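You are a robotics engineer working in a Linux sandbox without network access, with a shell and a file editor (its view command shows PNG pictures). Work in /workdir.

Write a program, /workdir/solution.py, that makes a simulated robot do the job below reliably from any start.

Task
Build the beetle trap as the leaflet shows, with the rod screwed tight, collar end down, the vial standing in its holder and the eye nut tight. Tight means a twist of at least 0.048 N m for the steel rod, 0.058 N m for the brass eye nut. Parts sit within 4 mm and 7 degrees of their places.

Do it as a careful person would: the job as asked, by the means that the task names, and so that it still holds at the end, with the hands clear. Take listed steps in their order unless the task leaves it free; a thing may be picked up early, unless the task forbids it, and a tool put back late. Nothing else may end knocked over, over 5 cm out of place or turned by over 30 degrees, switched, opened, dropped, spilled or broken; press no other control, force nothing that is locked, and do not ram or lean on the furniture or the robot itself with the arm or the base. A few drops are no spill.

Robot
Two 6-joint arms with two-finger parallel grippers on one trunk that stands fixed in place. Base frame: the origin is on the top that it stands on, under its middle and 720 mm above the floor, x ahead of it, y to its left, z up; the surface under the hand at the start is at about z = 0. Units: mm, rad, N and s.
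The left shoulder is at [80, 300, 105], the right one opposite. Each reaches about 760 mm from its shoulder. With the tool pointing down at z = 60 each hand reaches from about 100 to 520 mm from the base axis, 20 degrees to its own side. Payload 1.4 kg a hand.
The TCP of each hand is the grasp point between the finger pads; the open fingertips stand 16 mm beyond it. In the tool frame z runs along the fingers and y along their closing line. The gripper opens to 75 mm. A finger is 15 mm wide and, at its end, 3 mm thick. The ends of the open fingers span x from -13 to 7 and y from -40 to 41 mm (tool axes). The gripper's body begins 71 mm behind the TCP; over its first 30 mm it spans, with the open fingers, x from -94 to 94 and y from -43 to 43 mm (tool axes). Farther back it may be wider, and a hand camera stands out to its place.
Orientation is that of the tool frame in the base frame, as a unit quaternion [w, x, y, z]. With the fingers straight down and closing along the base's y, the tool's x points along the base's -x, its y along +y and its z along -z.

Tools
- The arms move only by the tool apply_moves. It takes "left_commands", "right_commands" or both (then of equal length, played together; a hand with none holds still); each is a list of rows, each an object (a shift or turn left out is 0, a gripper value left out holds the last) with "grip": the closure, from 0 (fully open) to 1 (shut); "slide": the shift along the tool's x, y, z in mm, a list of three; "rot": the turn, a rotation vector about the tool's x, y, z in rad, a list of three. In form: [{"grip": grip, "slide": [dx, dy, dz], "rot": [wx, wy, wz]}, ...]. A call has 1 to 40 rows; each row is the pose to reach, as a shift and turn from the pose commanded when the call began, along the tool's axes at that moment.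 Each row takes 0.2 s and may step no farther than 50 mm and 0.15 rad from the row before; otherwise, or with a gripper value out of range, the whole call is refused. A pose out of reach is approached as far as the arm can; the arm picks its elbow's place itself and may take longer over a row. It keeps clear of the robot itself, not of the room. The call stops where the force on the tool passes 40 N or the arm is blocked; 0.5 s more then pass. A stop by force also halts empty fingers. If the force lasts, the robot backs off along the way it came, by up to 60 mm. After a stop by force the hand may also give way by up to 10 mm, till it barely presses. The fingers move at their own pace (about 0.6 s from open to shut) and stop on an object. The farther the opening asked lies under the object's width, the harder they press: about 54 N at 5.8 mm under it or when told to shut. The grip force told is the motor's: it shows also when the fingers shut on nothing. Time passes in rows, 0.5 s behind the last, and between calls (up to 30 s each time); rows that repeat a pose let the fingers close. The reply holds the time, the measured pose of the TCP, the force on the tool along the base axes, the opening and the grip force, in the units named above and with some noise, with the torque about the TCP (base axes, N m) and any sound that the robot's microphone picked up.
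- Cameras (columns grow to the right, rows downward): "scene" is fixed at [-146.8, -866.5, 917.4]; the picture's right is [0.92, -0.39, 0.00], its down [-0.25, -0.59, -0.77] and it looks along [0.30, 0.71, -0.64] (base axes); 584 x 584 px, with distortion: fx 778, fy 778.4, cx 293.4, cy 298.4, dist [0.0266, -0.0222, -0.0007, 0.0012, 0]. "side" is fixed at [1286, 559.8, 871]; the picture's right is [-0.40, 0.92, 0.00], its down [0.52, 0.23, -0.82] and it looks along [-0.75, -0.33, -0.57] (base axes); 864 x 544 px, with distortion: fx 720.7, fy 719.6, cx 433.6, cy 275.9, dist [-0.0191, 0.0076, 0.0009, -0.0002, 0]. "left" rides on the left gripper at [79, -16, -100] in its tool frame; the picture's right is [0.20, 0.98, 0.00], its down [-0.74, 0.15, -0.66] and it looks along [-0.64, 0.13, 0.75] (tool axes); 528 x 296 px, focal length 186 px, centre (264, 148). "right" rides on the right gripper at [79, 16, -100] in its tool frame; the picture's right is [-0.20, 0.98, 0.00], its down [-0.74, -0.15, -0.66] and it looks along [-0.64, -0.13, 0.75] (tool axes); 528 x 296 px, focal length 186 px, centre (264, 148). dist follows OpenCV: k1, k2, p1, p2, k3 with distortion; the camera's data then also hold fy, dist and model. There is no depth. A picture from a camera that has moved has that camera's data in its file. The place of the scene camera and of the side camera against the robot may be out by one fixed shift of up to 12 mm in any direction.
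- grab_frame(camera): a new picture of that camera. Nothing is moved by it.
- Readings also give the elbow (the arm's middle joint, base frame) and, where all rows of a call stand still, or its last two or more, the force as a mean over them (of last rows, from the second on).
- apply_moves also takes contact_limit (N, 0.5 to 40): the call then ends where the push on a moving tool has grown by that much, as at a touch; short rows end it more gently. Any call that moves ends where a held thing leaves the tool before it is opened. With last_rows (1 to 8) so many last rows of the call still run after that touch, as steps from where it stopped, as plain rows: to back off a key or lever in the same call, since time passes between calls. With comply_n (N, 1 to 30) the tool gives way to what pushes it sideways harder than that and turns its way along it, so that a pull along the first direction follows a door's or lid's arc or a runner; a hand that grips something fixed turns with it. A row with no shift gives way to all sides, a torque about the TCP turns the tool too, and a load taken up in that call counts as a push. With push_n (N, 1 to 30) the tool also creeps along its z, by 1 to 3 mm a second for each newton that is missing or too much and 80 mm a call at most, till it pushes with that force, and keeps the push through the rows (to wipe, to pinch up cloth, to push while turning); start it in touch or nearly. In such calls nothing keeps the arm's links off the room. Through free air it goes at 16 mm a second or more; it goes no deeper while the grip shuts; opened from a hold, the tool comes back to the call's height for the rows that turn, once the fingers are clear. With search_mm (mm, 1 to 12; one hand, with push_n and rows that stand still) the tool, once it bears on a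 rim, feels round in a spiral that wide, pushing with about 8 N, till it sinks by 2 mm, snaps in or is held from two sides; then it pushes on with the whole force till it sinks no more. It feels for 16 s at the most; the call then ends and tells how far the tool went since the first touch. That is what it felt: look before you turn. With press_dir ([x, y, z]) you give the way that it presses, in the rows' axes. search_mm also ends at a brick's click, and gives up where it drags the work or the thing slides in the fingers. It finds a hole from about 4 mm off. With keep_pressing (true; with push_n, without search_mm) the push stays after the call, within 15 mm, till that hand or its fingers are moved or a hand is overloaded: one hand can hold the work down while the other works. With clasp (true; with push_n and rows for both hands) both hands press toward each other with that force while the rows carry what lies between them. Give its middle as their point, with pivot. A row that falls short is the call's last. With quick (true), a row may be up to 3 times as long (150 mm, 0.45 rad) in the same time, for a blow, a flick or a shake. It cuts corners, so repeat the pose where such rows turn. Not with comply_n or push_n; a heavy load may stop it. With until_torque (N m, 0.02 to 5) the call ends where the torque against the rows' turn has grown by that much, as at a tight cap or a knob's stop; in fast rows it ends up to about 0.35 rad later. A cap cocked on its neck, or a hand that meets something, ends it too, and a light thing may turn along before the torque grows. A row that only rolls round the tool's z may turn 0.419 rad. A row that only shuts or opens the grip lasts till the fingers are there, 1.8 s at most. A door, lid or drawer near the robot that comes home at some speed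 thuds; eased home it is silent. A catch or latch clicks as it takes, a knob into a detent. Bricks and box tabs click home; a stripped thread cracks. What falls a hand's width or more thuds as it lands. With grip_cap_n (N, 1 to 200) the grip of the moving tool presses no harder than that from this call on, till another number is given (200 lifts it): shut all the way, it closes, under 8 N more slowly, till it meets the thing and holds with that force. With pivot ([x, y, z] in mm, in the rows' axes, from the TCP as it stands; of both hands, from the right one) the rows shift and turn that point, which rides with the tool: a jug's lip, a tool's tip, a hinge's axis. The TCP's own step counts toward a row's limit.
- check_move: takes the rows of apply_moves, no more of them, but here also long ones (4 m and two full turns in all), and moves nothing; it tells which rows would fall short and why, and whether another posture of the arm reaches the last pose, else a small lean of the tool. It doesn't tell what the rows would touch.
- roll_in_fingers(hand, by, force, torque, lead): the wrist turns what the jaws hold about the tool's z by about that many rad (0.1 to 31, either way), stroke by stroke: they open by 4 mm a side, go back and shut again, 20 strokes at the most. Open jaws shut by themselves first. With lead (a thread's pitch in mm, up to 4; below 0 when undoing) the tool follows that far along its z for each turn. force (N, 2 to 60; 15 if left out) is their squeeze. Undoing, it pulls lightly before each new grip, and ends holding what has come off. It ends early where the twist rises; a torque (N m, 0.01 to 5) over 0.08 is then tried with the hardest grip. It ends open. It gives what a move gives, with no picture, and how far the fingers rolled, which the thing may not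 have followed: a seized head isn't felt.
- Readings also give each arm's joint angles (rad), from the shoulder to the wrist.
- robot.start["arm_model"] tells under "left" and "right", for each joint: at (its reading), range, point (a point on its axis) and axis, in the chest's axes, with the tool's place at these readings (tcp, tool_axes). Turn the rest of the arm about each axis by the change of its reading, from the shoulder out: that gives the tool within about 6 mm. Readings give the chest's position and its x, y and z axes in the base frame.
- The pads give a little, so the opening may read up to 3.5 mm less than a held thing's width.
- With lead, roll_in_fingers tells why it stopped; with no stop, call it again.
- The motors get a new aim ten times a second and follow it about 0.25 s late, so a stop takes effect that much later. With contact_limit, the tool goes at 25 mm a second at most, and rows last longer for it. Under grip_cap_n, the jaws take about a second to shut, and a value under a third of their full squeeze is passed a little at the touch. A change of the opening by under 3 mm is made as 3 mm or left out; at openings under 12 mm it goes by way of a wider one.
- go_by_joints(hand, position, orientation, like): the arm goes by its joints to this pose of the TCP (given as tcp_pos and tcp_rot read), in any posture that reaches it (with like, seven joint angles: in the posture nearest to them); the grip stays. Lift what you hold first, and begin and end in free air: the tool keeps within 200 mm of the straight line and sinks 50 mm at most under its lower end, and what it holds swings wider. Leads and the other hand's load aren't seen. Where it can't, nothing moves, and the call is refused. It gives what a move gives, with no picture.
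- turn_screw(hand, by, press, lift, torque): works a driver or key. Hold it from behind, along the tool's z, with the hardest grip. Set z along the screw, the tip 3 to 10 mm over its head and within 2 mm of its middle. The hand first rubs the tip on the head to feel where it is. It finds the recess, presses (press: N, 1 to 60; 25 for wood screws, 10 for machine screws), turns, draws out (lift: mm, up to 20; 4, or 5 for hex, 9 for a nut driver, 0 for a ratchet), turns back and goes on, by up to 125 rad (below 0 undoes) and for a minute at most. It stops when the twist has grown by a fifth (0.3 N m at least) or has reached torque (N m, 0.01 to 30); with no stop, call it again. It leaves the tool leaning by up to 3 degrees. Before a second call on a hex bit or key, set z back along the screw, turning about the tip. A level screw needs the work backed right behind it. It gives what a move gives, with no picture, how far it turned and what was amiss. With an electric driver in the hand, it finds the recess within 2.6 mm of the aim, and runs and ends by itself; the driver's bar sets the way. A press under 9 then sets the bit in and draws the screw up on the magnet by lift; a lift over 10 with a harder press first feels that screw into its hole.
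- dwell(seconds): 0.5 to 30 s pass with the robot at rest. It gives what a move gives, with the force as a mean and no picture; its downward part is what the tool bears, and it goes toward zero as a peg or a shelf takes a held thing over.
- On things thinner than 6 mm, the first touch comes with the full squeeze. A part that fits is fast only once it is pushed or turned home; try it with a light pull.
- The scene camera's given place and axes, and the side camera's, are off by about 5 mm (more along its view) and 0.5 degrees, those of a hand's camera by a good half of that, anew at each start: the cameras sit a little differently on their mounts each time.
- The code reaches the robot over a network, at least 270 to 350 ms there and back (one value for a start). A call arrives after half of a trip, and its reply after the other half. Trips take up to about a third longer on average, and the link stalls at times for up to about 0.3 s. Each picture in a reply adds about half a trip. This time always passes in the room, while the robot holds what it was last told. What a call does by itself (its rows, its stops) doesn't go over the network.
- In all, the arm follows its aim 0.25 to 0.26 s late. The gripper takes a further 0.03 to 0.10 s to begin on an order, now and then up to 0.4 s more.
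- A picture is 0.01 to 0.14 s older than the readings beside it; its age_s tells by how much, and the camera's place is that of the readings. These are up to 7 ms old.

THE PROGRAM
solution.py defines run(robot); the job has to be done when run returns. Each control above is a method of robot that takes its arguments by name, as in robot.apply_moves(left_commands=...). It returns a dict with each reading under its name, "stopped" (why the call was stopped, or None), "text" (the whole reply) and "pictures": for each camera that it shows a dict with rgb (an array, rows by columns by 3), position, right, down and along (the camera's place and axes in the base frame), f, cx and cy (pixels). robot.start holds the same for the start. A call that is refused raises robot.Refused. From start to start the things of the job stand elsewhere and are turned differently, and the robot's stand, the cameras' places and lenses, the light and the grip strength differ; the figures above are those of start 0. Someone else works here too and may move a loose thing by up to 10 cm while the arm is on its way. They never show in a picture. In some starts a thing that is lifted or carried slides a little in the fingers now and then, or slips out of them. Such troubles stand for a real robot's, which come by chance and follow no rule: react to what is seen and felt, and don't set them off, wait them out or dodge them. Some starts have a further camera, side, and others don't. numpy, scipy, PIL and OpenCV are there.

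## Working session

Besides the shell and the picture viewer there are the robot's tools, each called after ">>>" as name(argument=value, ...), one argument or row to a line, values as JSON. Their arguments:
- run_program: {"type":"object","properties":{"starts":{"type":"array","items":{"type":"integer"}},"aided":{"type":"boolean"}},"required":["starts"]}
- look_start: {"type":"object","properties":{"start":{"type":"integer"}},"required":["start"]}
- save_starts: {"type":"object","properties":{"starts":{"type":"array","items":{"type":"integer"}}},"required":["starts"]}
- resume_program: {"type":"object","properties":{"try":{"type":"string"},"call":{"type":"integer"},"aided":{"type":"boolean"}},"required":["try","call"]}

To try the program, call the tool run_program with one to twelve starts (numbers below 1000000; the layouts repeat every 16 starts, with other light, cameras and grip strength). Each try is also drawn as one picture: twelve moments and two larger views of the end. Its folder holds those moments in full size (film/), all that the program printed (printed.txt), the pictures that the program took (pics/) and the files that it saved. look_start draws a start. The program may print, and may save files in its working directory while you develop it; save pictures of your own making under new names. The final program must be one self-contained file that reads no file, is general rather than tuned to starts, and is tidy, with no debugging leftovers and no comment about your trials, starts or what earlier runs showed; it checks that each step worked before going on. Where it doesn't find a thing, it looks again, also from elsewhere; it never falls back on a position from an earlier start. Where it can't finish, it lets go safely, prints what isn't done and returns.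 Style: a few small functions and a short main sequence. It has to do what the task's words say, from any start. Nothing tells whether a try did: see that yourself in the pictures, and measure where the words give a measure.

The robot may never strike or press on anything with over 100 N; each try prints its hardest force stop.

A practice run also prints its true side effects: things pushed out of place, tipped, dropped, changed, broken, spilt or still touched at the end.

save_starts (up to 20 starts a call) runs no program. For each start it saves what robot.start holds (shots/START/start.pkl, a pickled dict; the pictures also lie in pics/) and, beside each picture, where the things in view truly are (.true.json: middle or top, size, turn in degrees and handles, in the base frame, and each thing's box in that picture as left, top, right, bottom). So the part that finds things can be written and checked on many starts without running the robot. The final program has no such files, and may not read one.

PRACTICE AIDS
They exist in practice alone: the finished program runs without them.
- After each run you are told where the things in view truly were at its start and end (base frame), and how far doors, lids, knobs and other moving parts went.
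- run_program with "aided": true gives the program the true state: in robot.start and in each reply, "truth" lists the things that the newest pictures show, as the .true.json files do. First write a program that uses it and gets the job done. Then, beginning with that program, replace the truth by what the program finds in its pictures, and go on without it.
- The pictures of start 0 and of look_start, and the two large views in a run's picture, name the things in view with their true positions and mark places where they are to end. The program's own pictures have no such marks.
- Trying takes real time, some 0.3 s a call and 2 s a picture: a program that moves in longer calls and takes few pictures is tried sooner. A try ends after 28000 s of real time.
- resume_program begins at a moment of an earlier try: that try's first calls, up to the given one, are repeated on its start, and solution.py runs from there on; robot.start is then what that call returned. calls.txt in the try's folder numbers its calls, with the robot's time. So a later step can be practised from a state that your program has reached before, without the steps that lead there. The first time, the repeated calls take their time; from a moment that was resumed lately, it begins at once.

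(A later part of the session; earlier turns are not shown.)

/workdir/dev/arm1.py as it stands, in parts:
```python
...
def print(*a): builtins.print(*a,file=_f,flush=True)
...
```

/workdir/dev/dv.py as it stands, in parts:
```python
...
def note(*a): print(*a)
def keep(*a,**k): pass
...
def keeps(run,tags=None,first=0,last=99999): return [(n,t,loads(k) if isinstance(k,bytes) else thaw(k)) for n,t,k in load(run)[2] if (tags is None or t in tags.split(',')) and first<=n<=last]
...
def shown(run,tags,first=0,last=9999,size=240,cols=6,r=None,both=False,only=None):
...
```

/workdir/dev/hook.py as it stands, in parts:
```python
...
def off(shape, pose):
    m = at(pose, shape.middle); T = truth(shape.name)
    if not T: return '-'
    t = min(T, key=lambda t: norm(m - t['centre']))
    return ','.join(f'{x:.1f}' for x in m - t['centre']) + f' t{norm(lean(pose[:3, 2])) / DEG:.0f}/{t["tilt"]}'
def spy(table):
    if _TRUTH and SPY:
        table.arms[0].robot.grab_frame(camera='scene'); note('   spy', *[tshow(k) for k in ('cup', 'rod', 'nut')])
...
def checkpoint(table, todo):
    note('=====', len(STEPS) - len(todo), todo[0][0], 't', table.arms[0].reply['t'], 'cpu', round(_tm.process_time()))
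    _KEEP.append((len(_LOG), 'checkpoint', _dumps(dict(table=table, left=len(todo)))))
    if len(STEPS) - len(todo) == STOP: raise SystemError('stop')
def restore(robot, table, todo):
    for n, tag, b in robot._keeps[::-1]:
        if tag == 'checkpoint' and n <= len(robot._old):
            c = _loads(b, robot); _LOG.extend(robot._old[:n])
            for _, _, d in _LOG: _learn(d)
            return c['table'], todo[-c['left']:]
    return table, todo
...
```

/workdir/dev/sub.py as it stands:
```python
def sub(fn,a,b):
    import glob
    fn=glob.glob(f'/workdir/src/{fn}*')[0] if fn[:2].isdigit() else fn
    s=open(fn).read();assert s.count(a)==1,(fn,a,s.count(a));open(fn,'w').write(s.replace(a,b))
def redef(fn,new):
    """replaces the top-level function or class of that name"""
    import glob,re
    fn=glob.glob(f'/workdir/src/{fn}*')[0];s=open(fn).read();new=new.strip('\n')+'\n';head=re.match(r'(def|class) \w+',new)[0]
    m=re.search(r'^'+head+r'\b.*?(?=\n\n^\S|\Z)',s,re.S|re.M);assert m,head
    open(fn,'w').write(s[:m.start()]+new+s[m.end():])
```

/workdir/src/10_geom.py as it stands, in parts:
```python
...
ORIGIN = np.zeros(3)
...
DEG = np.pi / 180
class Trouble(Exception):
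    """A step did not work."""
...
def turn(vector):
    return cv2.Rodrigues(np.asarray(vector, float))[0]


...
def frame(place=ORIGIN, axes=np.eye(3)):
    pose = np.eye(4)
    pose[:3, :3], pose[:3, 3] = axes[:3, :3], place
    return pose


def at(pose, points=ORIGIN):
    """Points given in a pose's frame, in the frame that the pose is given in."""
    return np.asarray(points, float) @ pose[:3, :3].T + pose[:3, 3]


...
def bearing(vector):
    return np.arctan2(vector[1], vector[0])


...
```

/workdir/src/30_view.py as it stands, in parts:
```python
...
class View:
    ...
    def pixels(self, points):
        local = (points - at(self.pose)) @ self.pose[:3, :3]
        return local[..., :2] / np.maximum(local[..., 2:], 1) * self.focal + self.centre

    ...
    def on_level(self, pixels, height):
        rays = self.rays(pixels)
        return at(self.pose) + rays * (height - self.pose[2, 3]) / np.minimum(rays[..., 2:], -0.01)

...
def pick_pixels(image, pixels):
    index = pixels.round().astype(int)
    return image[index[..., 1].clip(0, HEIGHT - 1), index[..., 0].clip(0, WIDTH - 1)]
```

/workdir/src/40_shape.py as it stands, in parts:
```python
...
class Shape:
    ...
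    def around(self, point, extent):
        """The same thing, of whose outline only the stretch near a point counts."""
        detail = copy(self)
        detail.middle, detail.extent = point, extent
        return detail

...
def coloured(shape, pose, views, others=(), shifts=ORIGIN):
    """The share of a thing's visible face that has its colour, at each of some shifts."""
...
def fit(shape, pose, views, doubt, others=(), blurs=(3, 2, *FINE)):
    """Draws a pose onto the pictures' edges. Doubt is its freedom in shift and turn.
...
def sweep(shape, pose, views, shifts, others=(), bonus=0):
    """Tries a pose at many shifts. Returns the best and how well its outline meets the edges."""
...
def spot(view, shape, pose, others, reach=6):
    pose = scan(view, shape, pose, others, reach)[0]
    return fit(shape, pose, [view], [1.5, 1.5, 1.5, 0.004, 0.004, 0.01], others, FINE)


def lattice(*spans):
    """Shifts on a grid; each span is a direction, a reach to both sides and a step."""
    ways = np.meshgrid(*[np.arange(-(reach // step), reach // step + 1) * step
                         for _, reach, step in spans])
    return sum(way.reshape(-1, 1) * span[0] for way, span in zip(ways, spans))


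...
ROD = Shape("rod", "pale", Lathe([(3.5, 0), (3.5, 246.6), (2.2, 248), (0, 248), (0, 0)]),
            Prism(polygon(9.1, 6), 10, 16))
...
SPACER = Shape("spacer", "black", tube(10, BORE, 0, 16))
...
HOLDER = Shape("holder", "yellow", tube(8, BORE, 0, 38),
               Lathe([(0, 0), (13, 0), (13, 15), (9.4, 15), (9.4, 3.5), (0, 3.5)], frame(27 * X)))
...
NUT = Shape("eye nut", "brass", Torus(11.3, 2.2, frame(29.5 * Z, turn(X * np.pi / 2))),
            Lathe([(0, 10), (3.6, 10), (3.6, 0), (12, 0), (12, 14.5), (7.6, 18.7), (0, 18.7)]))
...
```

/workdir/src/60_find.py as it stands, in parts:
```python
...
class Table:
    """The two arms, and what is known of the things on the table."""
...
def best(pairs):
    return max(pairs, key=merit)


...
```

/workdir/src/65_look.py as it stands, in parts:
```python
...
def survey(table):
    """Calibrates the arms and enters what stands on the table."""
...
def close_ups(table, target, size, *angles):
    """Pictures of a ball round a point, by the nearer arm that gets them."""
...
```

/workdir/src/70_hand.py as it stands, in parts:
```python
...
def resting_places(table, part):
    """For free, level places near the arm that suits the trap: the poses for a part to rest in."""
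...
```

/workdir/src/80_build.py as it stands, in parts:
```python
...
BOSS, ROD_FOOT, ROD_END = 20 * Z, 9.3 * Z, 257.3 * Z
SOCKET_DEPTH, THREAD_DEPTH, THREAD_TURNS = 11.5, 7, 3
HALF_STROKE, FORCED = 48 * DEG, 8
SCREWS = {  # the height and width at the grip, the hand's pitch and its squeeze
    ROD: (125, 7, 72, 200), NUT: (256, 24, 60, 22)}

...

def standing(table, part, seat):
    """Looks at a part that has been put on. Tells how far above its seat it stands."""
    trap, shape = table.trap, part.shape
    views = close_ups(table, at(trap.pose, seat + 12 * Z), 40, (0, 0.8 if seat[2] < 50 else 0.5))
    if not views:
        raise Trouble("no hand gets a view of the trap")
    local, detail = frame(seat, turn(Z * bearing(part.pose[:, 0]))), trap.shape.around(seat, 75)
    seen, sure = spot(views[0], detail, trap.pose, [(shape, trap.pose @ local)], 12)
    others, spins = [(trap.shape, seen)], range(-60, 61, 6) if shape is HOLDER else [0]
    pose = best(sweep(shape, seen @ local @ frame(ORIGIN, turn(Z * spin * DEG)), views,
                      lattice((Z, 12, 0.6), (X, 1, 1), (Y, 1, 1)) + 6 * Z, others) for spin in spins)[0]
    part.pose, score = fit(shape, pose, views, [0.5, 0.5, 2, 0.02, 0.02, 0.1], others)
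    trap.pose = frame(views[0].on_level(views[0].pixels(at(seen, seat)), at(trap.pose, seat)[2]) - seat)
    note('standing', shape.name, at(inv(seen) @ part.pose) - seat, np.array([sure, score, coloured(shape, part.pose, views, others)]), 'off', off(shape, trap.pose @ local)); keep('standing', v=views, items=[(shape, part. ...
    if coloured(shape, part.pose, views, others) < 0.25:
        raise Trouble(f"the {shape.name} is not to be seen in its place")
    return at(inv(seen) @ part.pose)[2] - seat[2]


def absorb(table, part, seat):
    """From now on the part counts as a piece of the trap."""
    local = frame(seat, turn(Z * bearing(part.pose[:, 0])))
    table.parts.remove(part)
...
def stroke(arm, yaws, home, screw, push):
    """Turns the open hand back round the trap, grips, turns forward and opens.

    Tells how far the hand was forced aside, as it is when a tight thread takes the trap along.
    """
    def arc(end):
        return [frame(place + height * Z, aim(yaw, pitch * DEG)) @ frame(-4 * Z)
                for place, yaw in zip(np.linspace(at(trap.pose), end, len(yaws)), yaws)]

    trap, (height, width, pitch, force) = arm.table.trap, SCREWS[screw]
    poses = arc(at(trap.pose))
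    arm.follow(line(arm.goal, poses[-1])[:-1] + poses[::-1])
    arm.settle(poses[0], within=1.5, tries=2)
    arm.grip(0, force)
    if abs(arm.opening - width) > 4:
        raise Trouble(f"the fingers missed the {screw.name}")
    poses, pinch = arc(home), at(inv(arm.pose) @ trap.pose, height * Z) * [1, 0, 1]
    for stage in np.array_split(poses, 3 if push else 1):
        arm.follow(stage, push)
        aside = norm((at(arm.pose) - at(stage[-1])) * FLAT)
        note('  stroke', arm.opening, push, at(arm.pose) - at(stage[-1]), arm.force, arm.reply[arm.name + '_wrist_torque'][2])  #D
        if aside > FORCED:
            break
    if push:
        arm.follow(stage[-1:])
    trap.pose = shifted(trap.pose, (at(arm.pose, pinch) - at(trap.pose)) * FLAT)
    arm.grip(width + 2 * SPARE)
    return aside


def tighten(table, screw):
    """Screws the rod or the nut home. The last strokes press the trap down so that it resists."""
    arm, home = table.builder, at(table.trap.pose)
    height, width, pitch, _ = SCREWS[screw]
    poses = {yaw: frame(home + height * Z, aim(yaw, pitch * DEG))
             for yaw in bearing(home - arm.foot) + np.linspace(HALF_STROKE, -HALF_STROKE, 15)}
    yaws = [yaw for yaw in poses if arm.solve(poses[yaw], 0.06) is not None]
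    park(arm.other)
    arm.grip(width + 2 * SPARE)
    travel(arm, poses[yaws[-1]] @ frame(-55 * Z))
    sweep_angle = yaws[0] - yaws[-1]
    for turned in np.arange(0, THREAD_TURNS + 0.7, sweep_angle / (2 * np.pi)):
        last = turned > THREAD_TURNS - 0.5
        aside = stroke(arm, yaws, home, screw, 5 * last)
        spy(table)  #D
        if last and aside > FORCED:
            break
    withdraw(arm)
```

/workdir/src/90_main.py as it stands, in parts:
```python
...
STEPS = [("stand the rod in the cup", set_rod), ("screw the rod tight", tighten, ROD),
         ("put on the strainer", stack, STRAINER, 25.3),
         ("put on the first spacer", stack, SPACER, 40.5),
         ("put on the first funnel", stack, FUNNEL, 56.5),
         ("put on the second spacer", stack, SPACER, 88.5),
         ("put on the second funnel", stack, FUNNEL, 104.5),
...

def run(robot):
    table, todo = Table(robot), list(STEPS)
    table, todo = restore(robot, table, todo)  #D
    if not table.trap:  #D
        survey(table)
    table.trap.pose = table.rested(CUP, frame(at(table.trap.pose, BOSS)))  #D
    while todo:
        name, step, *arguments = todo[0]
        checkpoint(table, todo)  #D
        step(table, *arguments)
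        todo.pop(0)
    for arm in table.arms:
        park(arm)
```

```bash
cd /workdir; ./lg 027_start1
```

```text
[332] ===== 5 put on the second spacer t 615.4 cpu 1
[337] inspect spacer ['right', 'right'] 1.02 [0.72 0.72] off -0.7,0.5,0.5 t1/0
[339] chosen spacer right 0.1 pitch 40 q [36. 6. 41. 3. -1. 3.]
[342] last look [1.18 0.04 -0.39] [0.83 0.76] off 0.5,0.6,0.1 t1/0
[349] gripped 19.2
[356] gauge spacer [0.76 0.78] part [0.39 -0.68 0.22 -0.63 0.14 -0.11] trap [1.59 0.17 -0.14] off 1.9,0.2,-0.4 t1/1 1.5,-0.3,-0.1 t0/0
[360] gauge spacer [0.74 0.76] part [0.08 0.06 0.18 0.14 0.3 -0.07] trap [0.66 -0.07 -0.24] off 2.5,-0.5,-0 t0/1 2.1,-0.4,-0.4 t0/0
[364] feel 0 [0. 0. 0.] [0.39 0.39 -8.59]
[365] sunk [0.95 -0.66 -18.08]
[367] lowered [0.59 -1.08 70.73] [2.1 1.8 3.4]
[372] standing spacer [1.19 -1.15 -1.48] [0.61 0.66 0.17] off 2.5,1.8,-0.5 t0/0
[372] Traceback (most recent call last):
 File "solution.py", line 1769, in run
 try: _run(robot)
 ~~~~^^^^^^^
 File "solution.py", line 1684, in run
 step(table, *arguments)
 ~~~~^^^^^^^^^^^^^^^^^^^
 File "solution.py", line 1582, in stack
 finish(arm, level * Z)
 ~~~~~~^^^^^^^^^^^^^^^^
 File "solution.py", line 1573, in finish
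 if abs(standing(arm.table, part, seat)) > 4:
 ~~~~~~~~^^^^^^^^^^^^^^^^^^^^^^^
 File "solution.py", line 1556, in standing
 raise Trouble(f"the {shape.name} is not to be seen in its place")
<run_path>.Trouble: the spacer is not to be seen in its place

[372] real 72 cpu 5
```

```bash
cd /workdir; ./py - <<'E'
from dv import *
shown('027_start1','standing',0,9999,size=330,cols=6,r=70,both=True)
for r in('026','027'):
  for n,t,k in keeps(r+'_start1','standing'):
    v=k['v'][0];s,p=k['items'][0]
    if s is SPACER: print(n,pick_pixels(v.tints,v.pixels(at(p,[[0,0,4],[0,0,8]]))),pick_pixels(v.rgb,v.pixels(at(p,[0,0,4]))))
E
```

```text
287 [[ 0.14  0.2   3.37]
 [ 0.08 -0.04  4.12]] [22 24 18]
374 [[ 1.82 -1.32  3.8 ]
 [ 1.65 -1.18  3.95]] [132  21  15]
372 [[ 0.57 -0.67  3.32]
 [ 0.59 -0.54  3.32]] [33 14 16]
```

View /workdir/pics/a.png

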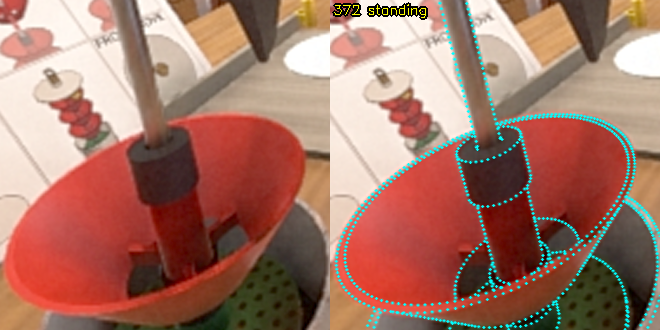

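```bash
cd /workdir; ./py - <<'E'
from sub import *
redef('80','''
def standing(table, part, seat):
    """Looks at a part that has been put on. Tells how far above its seat it stands."""
    trap, shape = table.trap, part.shape
    local, detail = frame(seat, turn(Z * bearing(part.pose[:, 0]))), trap.shape.around(seat, 75)
    spins = range(-60, 61, 6) if shape is HOLDER else range(0, 180, 10) if shape in SCREWS else [0]
    shifts = lattice((Z, 12, 0.6), (X, 1, 1), (Y, 1, 1)) + 6 * Z
    for side in (0, 0.7, -0.7):
        for view in close_ups(table, at(trap.pose, seat + 12 * Z), 40,
                              (side, 0.8 if seat[2] < 50 else 0.45)):
            seen, sure = spot(view, detail, trap.pose, [(shape, trap.pose @ local)], 12)
            others = [(trap.shape, seen)]
            pose = best(sweep(shape, seen @ local @ frame(ORIGIN, turn(Z * spin * DEG)), [view],
                              shifts, others) for spin in spins)[0]
            pose, score = fit(shape, pose, [view], [0.5, 0.5, 2, 0.02, 0.02, 0.1], others)
            note('standing', shape.name, at(inv(seen) @ pose) - seat, np.array([sure, score, coloured(shape, pose, [view], others)]), 'off', off(shape, pose)); keep('standing', v=[view], items=[(shape, pose), (detail, seen)])  #D
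            if sure > 0.35 and score + coloured(shape, pose, [view], others) / 2 > 0.55:
                place = view.on_level(view.pixels(at(seen, seat)), at(trap.pose, seat)[2])
                trap.pose, part.pose = frame(place - seat), pose
                return at(inv(seen) @ pose)[2] - seat[2]
    raise Trouble(f"the {shape.name} is not to be seen in its place")
''')
sub('90','''def run(robot):''','''def stand_clear(table):
    """Each hand puts down what it holds and goes up out of the way."""
    for arm in sorted(table.arms, key=lambda arm: bool(arm.load)):
        for ends in resting_places(table, arm.load) if arm.load else ():
            if not arm.load or succeeds(table, put_down, arm, ends):
                break
        succeeds(table, release, arm)
        succeeds(table, park, arm)


def succeeds(table, action, *arguments):
    try:
        action(*arguments)
    except (Trouble, table.arms[0].robot.Refused) as trouble:
        print(f"Trouble: {trouble}.")
        note('TROUBLE', action.__name__, trouble, _tb.format_exc().split('\\n')[-5:-3]); spy(table)  #D
        return False
    return True


def run(robot):''')
redef('90','''
def run(robot):
    table, todo, failures = Table(robot), list(STEPS), 0
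    table, todo = restore(robot, table, todo)  #D
    if not table.trap:  #D
        survey(table)
    while todo and failures < 5:
        checkpoint(table, todo)  #D
        if succeeds(table, todo[0][1], table, *todo[0][2:]):
            todo, failures = todo[1:], 0
        else:
            failures += 1
            if failures > PATIENCE: raise SystemError  #D
            stand_clear(table)
    stand_clear(table)
    for name, *_ in todo:
        print(f"Not done: {name}.")
''')
sub('/workdir/mk','SPY=${SPY:-0}','SPY=${SPY:-0};PATIENCE=${PAT:-9}')
sub('/workdir/dev/dv.py','SPY=0','SPY=0;PATIENCE=9')
E
PAT=0 SPY=1 ./mk - 026_start1 332
```

```text
(no output)
```

>>> resume_program(
  try="026_start1",
  call=332,
  aided=true,
)

```text
start 1: the program ran to its end; ended at 1483 s after 453 calls; force stops 0; side effects: none; picture: runs/028_start1/film.png
truly, at the start (base frame, mm): white collecting cup middle [360.0, 29.0, 25.0], turned 40.0 degrees; green strainer middle [123.0, -45.0, 8.0], turned 21.0 degrees; black spacer middle [243.0, -95.0, 8.0], turned -92.0 degrees; red funnel middle [194.0, 405.0, 16.0], turned -119.0 degrees; black spacer middle [374.0, -77.0, 8.0], turned -56.0 degrees; red funnel middle [365.0, 252.0, 24.0], turned -90.0 degrees; black spacer middle [223.0, -345.0, 16.0], turned 66.0 degrees; red funnel middle [448.0, 393.0, 21.0], turned -102.0 degrees; yellow lure holder middle [526.0, -397.0, 19.0], turned -46.0 degrees; brown lure vial middle [261.0, -379.0, 16.0], turned 85.0 degrees; white rain roof middle [427.0, -278.0, 19.0], turned 179.0 degrees; steel rod middle [367.0, 171.0, 24.0], turned -90.0 degrees; brass eye nut middle [486.0, -37.0, 9.0], turned 161.0 degrees; funnel board middle [365.0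, 260.0, 15.0], turned -90.0 degrees; roof board middle [365.0, -230.0, 15.0], turned -90.0 degrees; beetle trap leaflet middle [616.0, 15.0, 133.0], turned -90.0 degrees
truly, at the end (base frame, mm): white collecting cup middle [368.0, 27.0, 25.0], turned -87.0 degrees; green strainer middle [369.0, 27.0, 33.0], turned 43.0 degrees; black spacer middle [368.0, 26.0, 144.0], turned -90.0 degrees; red funnel middle [369.0, 27.0, 120.0], turned 129.0 degrees; black spacer middle [369.0, 27.0, 96.0], turned -43.0 degrees; red funnel middle [369.0, 27.0, 73.0], turned -110.0 degrees; black spacer middle [368.0, 27.0, 49.0], turned 150.0 degrees; red funnel middle [369.0, 26.0, 168.0], turned 179.0 degrees; yellow lure holder middle [367.0, 43.0, 203.0], turned 97.0 degrees; brown lure vial middle [366.0, 54.0, 203.0], turned -117.0 degrees; white rain roof middle [368.0, 27.0, 233.0], turned -135.0 degrees; steel rod middle [368.0, 27.0, 133.0], turned 104.0 degrees; brass eye nut middle [368.0, 27.0, 269.0], turned -134.0 degrees; funnel board middle [365.0, 260.0, 15.0], turned -90.0 degrees; roof board middle [365.0, -230.0, 15.0], turned -90.0 degrees; corn mill crank middle [160.0, -679.0, 185.0], turned to -0.0 degrees (shut 0.0, open 360.0)
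truly, parts that move: corn mill crank turns from 0 (shut) to 360 (open) degrees: -0 at the start, -0 to -0 on the way, -0 at the end
```

```bash
cd /workdir; ./lg 028_start1 "last look"
```

```text
[332] ===== 5 put on the second spacer t 615.4 cpu 1
[337] inspect spacer ['right', 'right'] 1.05 [0.75 0.75] off -0.6,1,-0.2 t0/0
[339] chosen spacer right 0.1 pitch 40 q [36. 6. 41. 3. -3. 4.]
[349] gripped 19.2
[356] gauge spacer [0.76 0.78] part [0.01 -0.76 -0.49 -1.22 -0.33 0.32] trap [2.45 0.9 -0.06] off 2.6,0.7,-1 t1/0 2.3,0.4,-0.3 t0/0
[360] gauge spacer [0.77 0.78] part [0.42 0.13 0.47 0.92 -0.37 0.15] trap [0.07 -0.77 -0.15] off 3.3,0.7,0.4 t1/1 2.4,-0.3,-0.5 t0/0
[365] feel 0 [0. 0. 0.] [0.38 -0.86 -9.01]
[366] sunk [0.38 -0.84 -18.4]
[368] lowered [0.37 -0.8 69.46] [2.3 2.1 1.4]
[373] standing spacer [1.25 -0.27 -0.94] [0.61 0.71 0.18] off 0.8,-0.4,-1.3 t0/0
[373] ===== 6 put on the second funnel t 685.4 cpu 5
[377] inspect funnel ['left', 'left'] 0.92 [0.62 0.97] off -0.7,-1.6,2.9 t0/0
[379] chosen funnel left 0.9 pitch 45 q [9. -50. 70. 45. 39. -53.]
[386] gripped 14.4
[393] gauge funnel [0.69 0.82] part [0.43 -1.19 -0.09 -0.04 0.25 0.09] trap [-0.59 0.28 -0.47] off -0.5,0,0.1 t0/0 0.1,-0,-0.5 t0/0
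[396] gauge funnel [0.69 0.85] part [0.46 -0.44 -0.22 -0.24 0.04 0.36] trap [0.58 -0.09 2.54] off 0.3,-0.2,0.4 t0/0 0.6,-0.1,2.1 t0/0
[399] feel 0 [0. 0. 0.] [0.35 -2.83 -2.59]
[400] feel 1 [-0.35 2.83 0.] [-0.38 -2.21 -2.78]
[401] feel 2 [-0.79 5.79 0.] [-1.07 0.32 -4.04]
[402] sunk [-0.87 0.52 -13.14]
[404] lowered [-0.34 -0.42 36.7] [2.5 -1.4 1.9]
[408] standing funnel [-0.01 0.01 -0.63] [0.62 0.63 0.88] off 0.3,3.2,-0.8 t0/0
[408] ===== 7 put on the third spacer t 755.2 cpu 9
[413] inspect spacer ['right', 'right'] 0.99 [0.69 0.75] off 0.3,0.7,0.4 t0/0
[415] chosen spacer right 0.1 pitch 40 q [49. -20. 63. 7. -0. 1.]
[422] gripped 18.8
[430] gauge spacer [0.69 0.75] part [0.12 -0.75 0.48 -0.54 0.29 0.09] trap [0.74 -1.9 -0.92] off 2.7,0.1,-0.5 t0/0 2.4,-0,-0.9 t0/0
[433] gauge spacer [0.7 0.77] part [0.45 0.31 -0.01 0.86 -1.1 0.1] trap [-0.76 -0.23 0.97] off 2.6,0.1,-0.2 t1/0 1.7,-0.3,0 t0/0
[436] feel 0 [0. 0. 0.] [1.15 0.45 -7.94]
[437] sunk [1.06 0.23 -16.63]
[439] lowered [1.2 0.35 26.8] [0.8 2.5 0.6]
[444] standing spacer [0.29 -1.3 -1.02] [0.66 0.72 0.16] off 1.3,0.4,-0.3 t0/0
[444] ===== 8 put on the third funnel t 823.8 cpu 14
[448] inspect funnel ['left', 'left'] 0.92 [0.62 0.94] off -1.8,-0.6,1.7 t15/14
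[450] chosen funnel left 0.9 pitch 45 q [16. 6. 36. 9. 0. -20.]
[457] gripped 14.4
[464] gauge funnel [0.67 0.81] part [0.18 -0.49 -0.25 0.05 -0.01 -0.21] trap [-0.66 -1.04 -1.37] off 0.2,-0.2,-0.2 t0/0 0.6,-0.6,-1.4 t0/0
[467] gauge funnel [0.69 0.84] part [0.15 -0.36 -0.07 0.01 0.13 0.1] trap [0.55 0.21 -0.17] off 0.6,0.3,1.1 t0/0 1.2,-0.4,-1.5 t0/0
[472] feel 0 [0. 0. 0.] [-0.11 0.17 -7.35]
[473] sunk [-1.04 1.09 -16.61]
[475] lowered [-0.24 0.59 1.34] [2.9 -1.3 2.6]
[479] standing funnel [0.18 0.79 -0.14] [0.57 0.64 0.91] off -1.1,1.5,1.5 t1/0
[479] ===== 9 put on the holder t 888.2 cpu 18
[484] inspect holder ['right', 'right'] 0.87 [0.57 0.79] off -2.6,-2.2,-1.1 t0/0
[486] chosen holder right 5.6 pitch 45 q [-0. 31. 3. 35. -40. 58.]
[500] gripped 15.2
[506] gauge holder [0.77 0.78] part [1.29 -0.28 1.57 -0.28 -0.45 7.71] trap [-0.25 0.7 -0.5] off 2.3,0.6,0.3 t1/1 1,-0.2,-0.5 t0/0
[510] gauge holder [0.77 0.76] part [-0.25 0.11 0.17 0.1 -0.22 0.4] trap [0.43 -0.11 0.13] off 2.2,-0,-0.1 t0/0 1.4,-0.3,-0.4 t0/0
[514] feel 0 [0. 0. 0.] [-0.28 0.25 -8.9]
[515] sunk [-0.56 -0.08 -17.66]
[517] lowered [1.26 0.3 0.48] [2.3 2. 3.]
[522] standing holder [-0.11 -0.31 -0.65] [0.62 0.81 0.79] off 1.3,-0.4,-0.6 t1/1
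[522] ===== 10 stand the vial in the holder t 961.3 cpu 21
[527] inspect vial ['right', 'right'] 0.95 [0.65 0.64] off -0.1,0.1,0.6 t1/0
[529] chosen vial right 0.8 pitch 40 q [-12. -39. 68. 24. -16. 19.]
[529] relay to [150. -30. 0.]
[536] gripped 16.8
[548] inspect vial ['left', 'left'] 0.91 [0.62 0.57] off 0.3,1.2,-0.2 t1/0
[550] chosen vial left 1.4 pitch 50 q [-76. -11. 60. -9. 2. -3.]
[556] gripped 16.8
[563] gauge vial [0.63 0.73] part [-0.34 0.35 0.19 0.77 -0.82 0.41] trap [1.26 -0.84 -1.58] off 1,-1,-0.8 t1/0 2.1,-0.7,-1.6 t0/0
[566] gauge vial [0.56 0.72] part [0.42 0.37 0.51 0.26 -0.8 -0.02] trap [0.06 0.46 0.83] off 2.1,-0.2,-0.3 t1/0 2.1,-0.3,-0.7 t0/0
[570] feel 0 [0. 0. 0.] [0.42 -0.79 -8.39]
[571] sunk [1.22 -1.7 -11.51]
[576] standing vial [-1.22 -1.31 -3.29] [0.55 0.41 0.66] off 6,0.8,-4.3 t1/3
[576] ===== 11 put on the roof t 1063.4 cpu 31
[581] inspect roof ['right', 'right'] 1.15 [0.85 0.98] off -0.4,-0.7,-0.1 t0/0
[583] chosen roof right 0.1 pitch 45 q [4. -1. 49. -2. -2. 2.]
[590] gripped 20.4
[597] gauge roof [0.67 0.66] part [0.71 0.03 0.36 -0.22 0.29 -0.31] trap [4.46 -1.33 -0.24] off 2,0.6,1.1 t0/0 2.7,0.8,-0.2 t0/0
[601] gauge roof [0.68 0.62] part [-0.2 0.04 -0.61 -0.04 0.22 0.24] trap [-0.56 -0.12 0.25] off 2.6,-0.5,0.8 t0/1 2.1,0.7,0 t0/0
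[603] feel 0 [0. 0. 0.] [0.35 0.41 -0.45]
[604] feel 1 [-0.35 -0.41 0.] [-0.08 -0.04 -1.24]
[605] feel 2 [-1.09 0.37 0.] [-0.06 -0.03 -1.24]
[606] feel 3 [-0.89 -1.15 0.] [-0.38 -0.4 -3.89]
[607] sunk [-0.81 -1.01 -16.05]
[609] lowered [0.41 -0.12 0.69] [3. 2.5 2.6]
[614] standing roof [0.41 -0.44 1.81] [0.49 0.64 0.85] off 0.4,-1.2,0.5 t2/2
[614] ===== 12 put on the eye nut t 1134.1 cpu 36
[619] inspect eye nut ['right', 'right'] 0.84 [0.54 0.73] off -0.4,-2,-2.1 t109/107
[621] chosen eye nut right 4.5 pitch 150 q [23. 34. 2. 26. 32. -43.]
[621] relay to [408.28 179.68 23.87]
[629] gripped 27.2
[641] inspect eye nut ['left', 'left'] 0.9 [0.6 0.78] off -0.4,0.1,-0.6 t107/107
[643] chosen eye nut left 1.8 pitch 95 q [-15. 37. -8. 72. -5. -24.]
[650] gripped 27.2
[658] gauge eye nut [0.63 0.65] part [-1.07 1.26 0.87 0.17 0.17 1.38] trap [4. -1.64 0.86] off 2.1,-0.9,0.5 t1/1 2.7,-0.6,0.9 t0/0
[662] gauge eye nut [0.68 0.71] part [-1.1 -0.14 -0.6 -0.75 1.9 0.83] trap [0.18 -0.16 -0.82] off 1.5,-0.5,-0.7 t2/1 2.8,-0.8,0 t0/0
[666] feel 0 [0. 0. 0.] [1.71 -1.2 0.15]
[667] feel 1 [-1.71 1.2 -0.] [0.12 0.18 0.07]
[668] feel 2 [-2.64 1.76 -0.] [-1.79 0.51 -0.72]
[669] feel 3 [-0.72 -0.29 0.] [-1.48 0.21 -0.83]
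[670] feel 4 [1.92 1. 0.] [0.04 -0.27 -4.39]
[671] sunk [-0.12 -0.53 -4.49]
[674] ===== 13 screw the eye nut tight t 1252.8 cpu 50
[682] stroke 22.8 0 [-0.62 -0.28 -0.3] [3.8 -3.2 2.4] 0.11
[684] spy [([365, 28, 25], -83, 0)] [([365, 28, 133], 108, 0)] [([365, 28, 273], -48, 0)]
[688] stroke 22.8 0 [-1.05 -0.27 -0.26] [-6.1 0.1 0.6] 0.1
[690] spy [([366, 27, 25], -84, 0)] [([366, 27, 133], 108, 0)] [([366, 27, 273], -134, 0)]
[694] stroke 23.2 0 [-0.44 1.22 -0.4] [5.5 -0.8 4.6] 0.08
[696] spy [([366, 27, 25], -85, 0)] [([366, 27, 133], 107, 0)] [([366, 27, 273], 132, 0)]
[700] stroke 22.8 0 [-0.13 -0.77 -0.63] [-5.8 0. 0.1] 0.08
[702] spy [([366, 27, 25], -85, 0)] [([366, 27, 133], 107, 0)] [([366, 27, 272], 45, 0)]
[707] stroke 23.2 0 [0.29 -0.58 -0.3] [-8.5 0.6 -1.] 0.17
[709] spy [([366, 27, 25], -85, 0)] [([366, 27, 133], 107, 0)] [([366, 27, 272], -51, 0)]
[713] stroke 22.8 0 [0.08 -1.27 -0.92] [-6.2 0.2 0.2] 0.07
[715] spy [([366, 27, 25], -85, 0)] [([366, 27, 133], 107, 0)] [([366, 27, 272], -134, 0)]
[719] stroke 23.2 0 [-1.23 -1.48 -0.24] [-7.4 1.8 -1.] 0.14
[721] spy [([367, 27, 25], -85, 0)] [([367, 27, 133], 107, 0)] [([367, 27, 271], 130, 0)]
[726] stroke 22.4 0 [-0.93 0.94 -2.68] [-1.1 0.2 -0.4] 0.08
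[728] spy [([367, 27, 25], -85, 0)] [([367, 27, 133], 107, 0)] [([367, 27, 271], 43, 0)]
[732] stroke 23.2 0 [0.06 -0.06 -0.65] [-2.5 -0.8 0.8] 0.14
[734] spy [([367, 27, 25], -85, 0)] [([367, 27, 133], 107, 0)] [([367, 27, 271], -52, 0)]
[739] stroke 22.8 0 [0.66 -1.27 0.12] [-4.9 0.6 0.4] 0.1
[741] spy [([369, 27, 25], -88, 0)] [([369, 27, 133], 104, 0)] [([369, 27, 271], -133, 0)]
[746] stroke 23.2 5 [-1.26 0.58 -1.7] [-2. -0.1 3.8] 0.18
[747] stroke 23.2 5 [-0.22 1.39 -2.17] [-3.4 2. 2.3] 0.12
[748] stroke 23.2 5 [0.45 0.83 -1.34] [6.4 -1.4 9.2] 0.14
[751] spy [([369, 27, 25], -88, 0)] [([369, 27, 133], 104, 0)] [([369, 27, 270], 133, 0)]
[755] stroke 22.8 5 [-1.46 -0.32 -2.23] [1.5 -2.9 8.5] 0.13
[756] stroke 22.8 5 [0.07 1.05 -2.97] [-4.7 2. -0.3] 0.16
[757] stroke 22.8 5 [0.84 0.55 -2.16] [1.9 0. 6.3] 0.14
[760] spy [([368, 27, 25], -87, 0)] [([368, 27, 133], 104, 0)] [([368, 27, 270], 45, 0)]
[764] stroke 23.2 5 [-0.53 -2.48 -0.96] [1.6 -3.3 6.3] 0.1
[765] stroke 23.2 5 [0.3 -0.99 -1.4] [-2.3 0.8 2.9] 0.11
[766] stroke 23.2 5 [1.55 -0.05 -1.07] [-3.7 0.7 0.7] 0.06
[769] spy [([368, 27, 25], -87, 0)] [([368, 27, 133], 104, 0)] [([368, 27, 270], -49, 0)]
[773] stroke 22.8 5 [-1.54 -0.14 -1.14] [1. -2.4 8.3] 0.14
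[774] stroke 22.8 5 [0.13 0.93 -1.77] [-4.4 2.3 0.4] 0.17
[775] stroke 22.8 5 [1.56 1.04 -1.33] [-4.7 1.2 0.4] 0.06
[778] spy [([368, 27, 25], -87, 0)] [([368, 27, 133], 104, 0)] [([368, 27, 269], -134, 0)]
[785] real 1417 cpu 51
```

View /workdir/runs/028_start1/film.png

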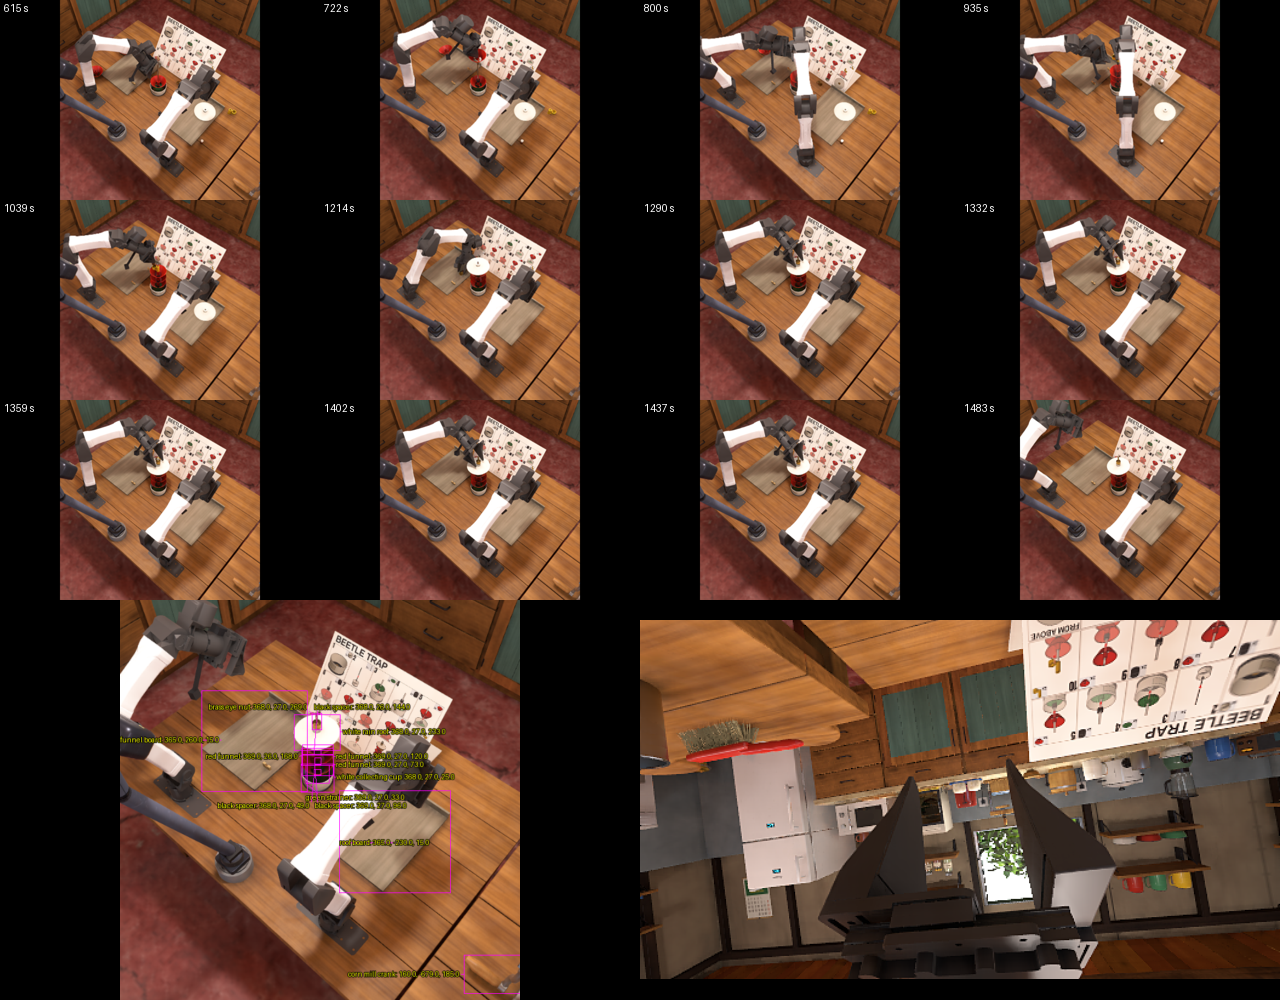

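```bash
cd /workdir; ./py - <<'E'
from sub import *
sub('80','''SOCKET_DEPTH, THREAD_DEPTH, THREAD_TURNS = 11.5, 7, 3''','''SOCKET_DEPTH, THREAD_DEPTH = 11.5, 7''')
sub('80','''SCREWS = {  # the height and width at the grip, the hand's pitch and its squeeze
    ROD: (125, 7, 72, 200), NUT: (256, 24, 60, 22)}''','''SCREWS = {  # the height and width at the grip, the hand's pitch, its squeeze, the thread's turns
    ROD: (125, 7, 72, 200, 3), NUT: (256, 24, 60, 22, 6)}''')
sub('80','trap, (height, width, pitch, force) =','trap, (height, width, pitch, force, _) =')
sub('80','height, width, pitch, _ = SCREWS[screw]','height, width, pitch, _, turns = SCREWS[screw]')
sub('80','THREAD_TURNS + 0.7','turns + 1')
sub('80','THREAD_TURNS - 0.5','turns - 0.5')
E
PAT=0 SPY=1 ./mk - 028_start1 674
```

```text
(no output)
```

>>> resume_program(
  try="028_start1",
  call=674,
  aided=true,
)

```text
start 1: the program ran to its end; ended at 1666 s after 193 calls; force stops 0; side effects: none; picture: runs/029_start1/film.png
truly, at the start (base frame, mm): white collecting cup middle [360.0, 29.0, 25.0], turned 40.0 degrees; green strainer middle [123.0, -45.0, 8.0], turned 21.0 degrees; black spacer middle [243.0, -95.0, 8.0], turned -92.0 degrees; red funnel middle [194.0, 405.0, 16.0], turned -119.0 degrees; black spacer middle [374.0, -77.0, 8.0], turned -56.0 degrees; red funnel middle [365.0, 252.0, 24.0], turned -90.0 degrees; black spacer middle [223.0, -345.0, 16.0], turned 66.0 degrees; red funnel middle [448.0, 393.0, 21.0], turned -102.0 degrees; yellow lure holder middle [526.0, -397.0, 19.0], turned -46.0 degrees; brown lure vial middle [261.0, -379.0, 16.0], turned 85.0 degrees; white rain roof middle [427.0, -278.0, 19.0], turned 179.0 degrees; steel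 rod middle [367.0, 171.0, 24.0], turned -90.0 degrees; brass eye nut middle [486.0, -37.0, 9.0], turned 161.0 degrees; funnel board middle [365.0, 260.0, 15.0], turned -90.0 degrees; roof board middle [365.0, -230.0, 15.0], turned -90.0 degrees; beetle trap leaflet middle [616.0, 15.0, 133.0], turned -90.0 degrees
truly, at the end (base frame, mm): white collecting cup middle [366.0, 28.0, 25.0], turned 172.0 degrees; green strainer middle [366.0, 27.0, 33.0], turned -58.0 degrees; black spacer middle [366.0, 28.0, 145.0], turned 169.0 degrees; red funnel middle [366.0, 28.0, 121.0], turned 28.0 degrees; black spacer middle [366.0, 27.0, 97.0], turned -144.0 degrees; red funnel middle [366.0, 27.0, 73.0], turned 149.0 degrees; black spacer middle [366.0, 28.0, 49.0], turned 49.0 degrees; red funnel middle [365.0, 28.0, 168.0], turned 78.0 degrees; yellow lure holder middle [381.0, 26.0, 203.0], turned -6.0 degrees; brown lure vial middle [392.0, 25.0, 204.0], turned 143.0 degrees; white rain roof middle [365.0, 28.0, 233.0], turned 120.0 degrees; steel rod middle [366.0, 28.0, 133.0], turned 3.0 degrees; brass eye nut middle [366.0, 28.0, 266.0], turned 137.0 degrees; funnel board middle [365.0, 260.0, 15.0], turned -90.0 degrees; roof board middle [365.0, -230.0, 15.0], turned -90.0 degrees; corn mill crank middle [160.0, -679.0, 185.0], turned to -0.0 degrees (shut 0.0, open 360.0)
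truly, parts that move: corn mill crank turns from 0 (shut) to 360 (open) degrees: -0 at the start, -0 to -0 on the way, -0 at the end
```

```bash
cd /workdir; ./lg 029_start1 "last look" | tail -52
```

```text
[727] spy [([367, 27, 25], -85, 0)] [([367, 27, 133], 106, 0)] [([367, 27, 271], 47, 0)]
[731] stroke 22.8 0 [0.46 -0.97 0.43] [-9.2 0.5 -0.8] 0.12
[733] spy [([367, 27, 25], -86, 0)] [([367, 27, 133], 106, 0)] [([367, 27, 271], -48, 0)]
[738] stroke 22.8 0 [-0.33 -1.27 0.24] [-8.6 0.5 -1.1] 0.16
[740] spy [([367, 27, 25], -86, 0)] [([367, 27, 133], 106, 0)] [([367, 27, 271], -133, 0)]
[744] stroke 23.2 0 [-0.44 0.03 -0.13] [0.1 -1.3 1.4] 0.14
[746] spy [([367, 27, 25], -86, 0)] [([367, 27, 133], 106, 0)] [([367, 27, 270], 132, 0)]
[750] stroke 22.8 0 [-0.84 -0.86 0.34] [-5.3 1. 0.1] 0.1
[752] spy [([368, 27, 25], -87, 0)] [([368, 27, 133], 105, 0)] [([368, 27, 270], 45, 0)]
[756] stroke 23.2 0 [-0.25 0.44 -1.24] [-6.8 0.4 -0.4] 0.16
[758] spy [([368, 27, 25], -87, 0)] [([368, 27, 133], 105, 0)] [([368, 27, 270], -50, 0)]
[762] stroke 22.8 0 [0.37 -0.27 -0.53] [-4.8 -0.5 -0.1] 0.15
[764] spy [([368, 26, 25], -87, 0)] [([368, 26, 133], 105, 0)] [([368, 26, 269], -135, 0)]
[768] stroke 23.2 0 [0.79 -0.38 -0.3] [-6.9 0. 0.3] 0.12
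[770] spy [([368, 26, 25], -87, 0)] [([368, 26, 133], 104, 0)] [([368, 26, 269], 130, 0)]
[774] stroke 22.8 0 [0.66 0.14 -0.85] [-4.6 0.5 -0.5] 0.11
[776] spy [([368, 26, 25], -88, 0)] [([368, 26, 133], 104, 0)] [([368, 26, 269], 46, 0)]
[780] stroke 23.2 0 [0.97 0.33 -0.03] [-8.3 0. -0.9] 0.16
[782] spy [([369, 26, 25], -88, 0)] [([369, 26, 133], 104, 0)] [([369, 26, 268], -49, 0)]
[786] stroke 22.8 0 [1.15 0.33 -0.46] [2.9 -1.7 3.3] 0.1
[788] spy [([369, 26, 25], -89, 0)] [([369, 26, 133], 103, 0)] [([369, 26, 268], -133, 0)]
[792] stroke 22.8 0 [1.06 -0.56 -0.57] [-9.5 -0.3 -0.5] 0.17
[794] spy [([369, 26, 25], -89, 0)] [([369, 26, 133], 103, 0)] [([369, 26, 268], 132, 0)]
[798] stroke 22.8 0 [1.26 -0.67 0.03] [3.9 -2.9 2.5] 0.13
[800] spy [([369, 26, 25], -90, 0)] [([369, 26, 133], 102, 0)] [([369, 26, 267], 49, 0)]
[804] stroke 22.8 0 [0.87 -0.57 -0.64] [-7.4 0.1 -0.3] 0.15
[806] spy [([369, 26, 25], -90, 0)] [([369, 26, 133], 102, 0)] [([369, 26, 267], -46, 0)]
[810] stroke 22.8 5 [0.34 -1.69 -1.89] [0.6 -1.2 4.2] 0.18
[811] stroke 22.8 5 [0.72 -0.74 -2.13] [-1.1 -2.3 1.4] 0.18
[812] stroke 22.8 5 [2.05 -1.15 -2.09] [-4. 0.2 0.8] 0.07
[815] spy [([369, 26, 25], -90, 0)] [([369, 26, 133], 102, 0)] [([369, 26, 267], -131, 0)]
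[819] stroke 22.8 5 [-0.39 -1.83 -2.16] [-2. -0.7 5.] 0.14
[820] stroke 22.8 5 [0.51 -0.07 -2.69] [-1.7 -0.6 2.9] 0.17
[821] stroke 22.8 5 [0.76 -1.55 -2.28] [-1.1 0.4 4.9] 0.04
[824] spy [([369, 26, 25], -90, 0)] [([369, 26, 133], 102, 0)] [([369, 26, 266], 135, 0)]
[828] stroke 22.8 5 [-0.54 -0.75 -2.77] [1.5 -2.8 6.4] 0.11
[829] stroke 22.8 5 [0.58 0.03 -3.11] [-2.1 0.3 2.7] 0.09
[830] stroke 22.8 5 [2.46 -0.25 -2.86] [-7.4 -0.1 0.6] 0.15
[833] spy [([369, 26, 25], -90, 0)] [([369, 26, 133], 102, 0)] [([369, 26, 266], 49, 0)]
[837] stroke 22.8 5 [-0.09 -1.56 -1.69] [2.3 -5.1 9.5] 0.18
[838] stroke 22.8 5 [0.26 -1.12 -2.26] [-0.3 -0.3 3.1] 0.12
[839] stroke 22.8 5 [2.16 -0.25 -1.87] [-6.4 -1. 0.3] 0.15
[842] spy [([369, 25, 25], -90, 0)] [([369, 26, 133], 102, 0)] [([369, 26, 266], -46, 0)]
[846] stroke 22.8 5 [0.11 -2.25 -2.08] [1.7 -2.8 6.5] 0.1
[847] stroke 22.8 5 [0.36 -1.38 -2.61] [-5.6 -0.5 0.9] 0.15
[848] stroke 23.2 5 [0.06 -0.15 -2.44] [-3.2 -1.5 0.5] 0.21
[851] spy [([367, 27, 25], -93, 0)] [([367, 27, 133], 98, 0)] [([367, 27, 266], -127, 0)]
[855] stroke 23.2 5 [-0.81 -0.19 -2.25] [1.4 -6.3 6.9] 0.38
[856] stroke 23.2 5 [0.69 0.87 -3.3] [-5.7 0.6 -1.5] 0.38
[857] stroke 23.2 5 [0.35 0.47 -3.15] [-8.1 0.5 -1.] 0.43
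[860] spy [([366, 28, 25], 172, 0)] [([366, 28, 133], 3, 0)] [([366, 28, 266], 137, 0)]
[867] real 1020 cpu 3
```

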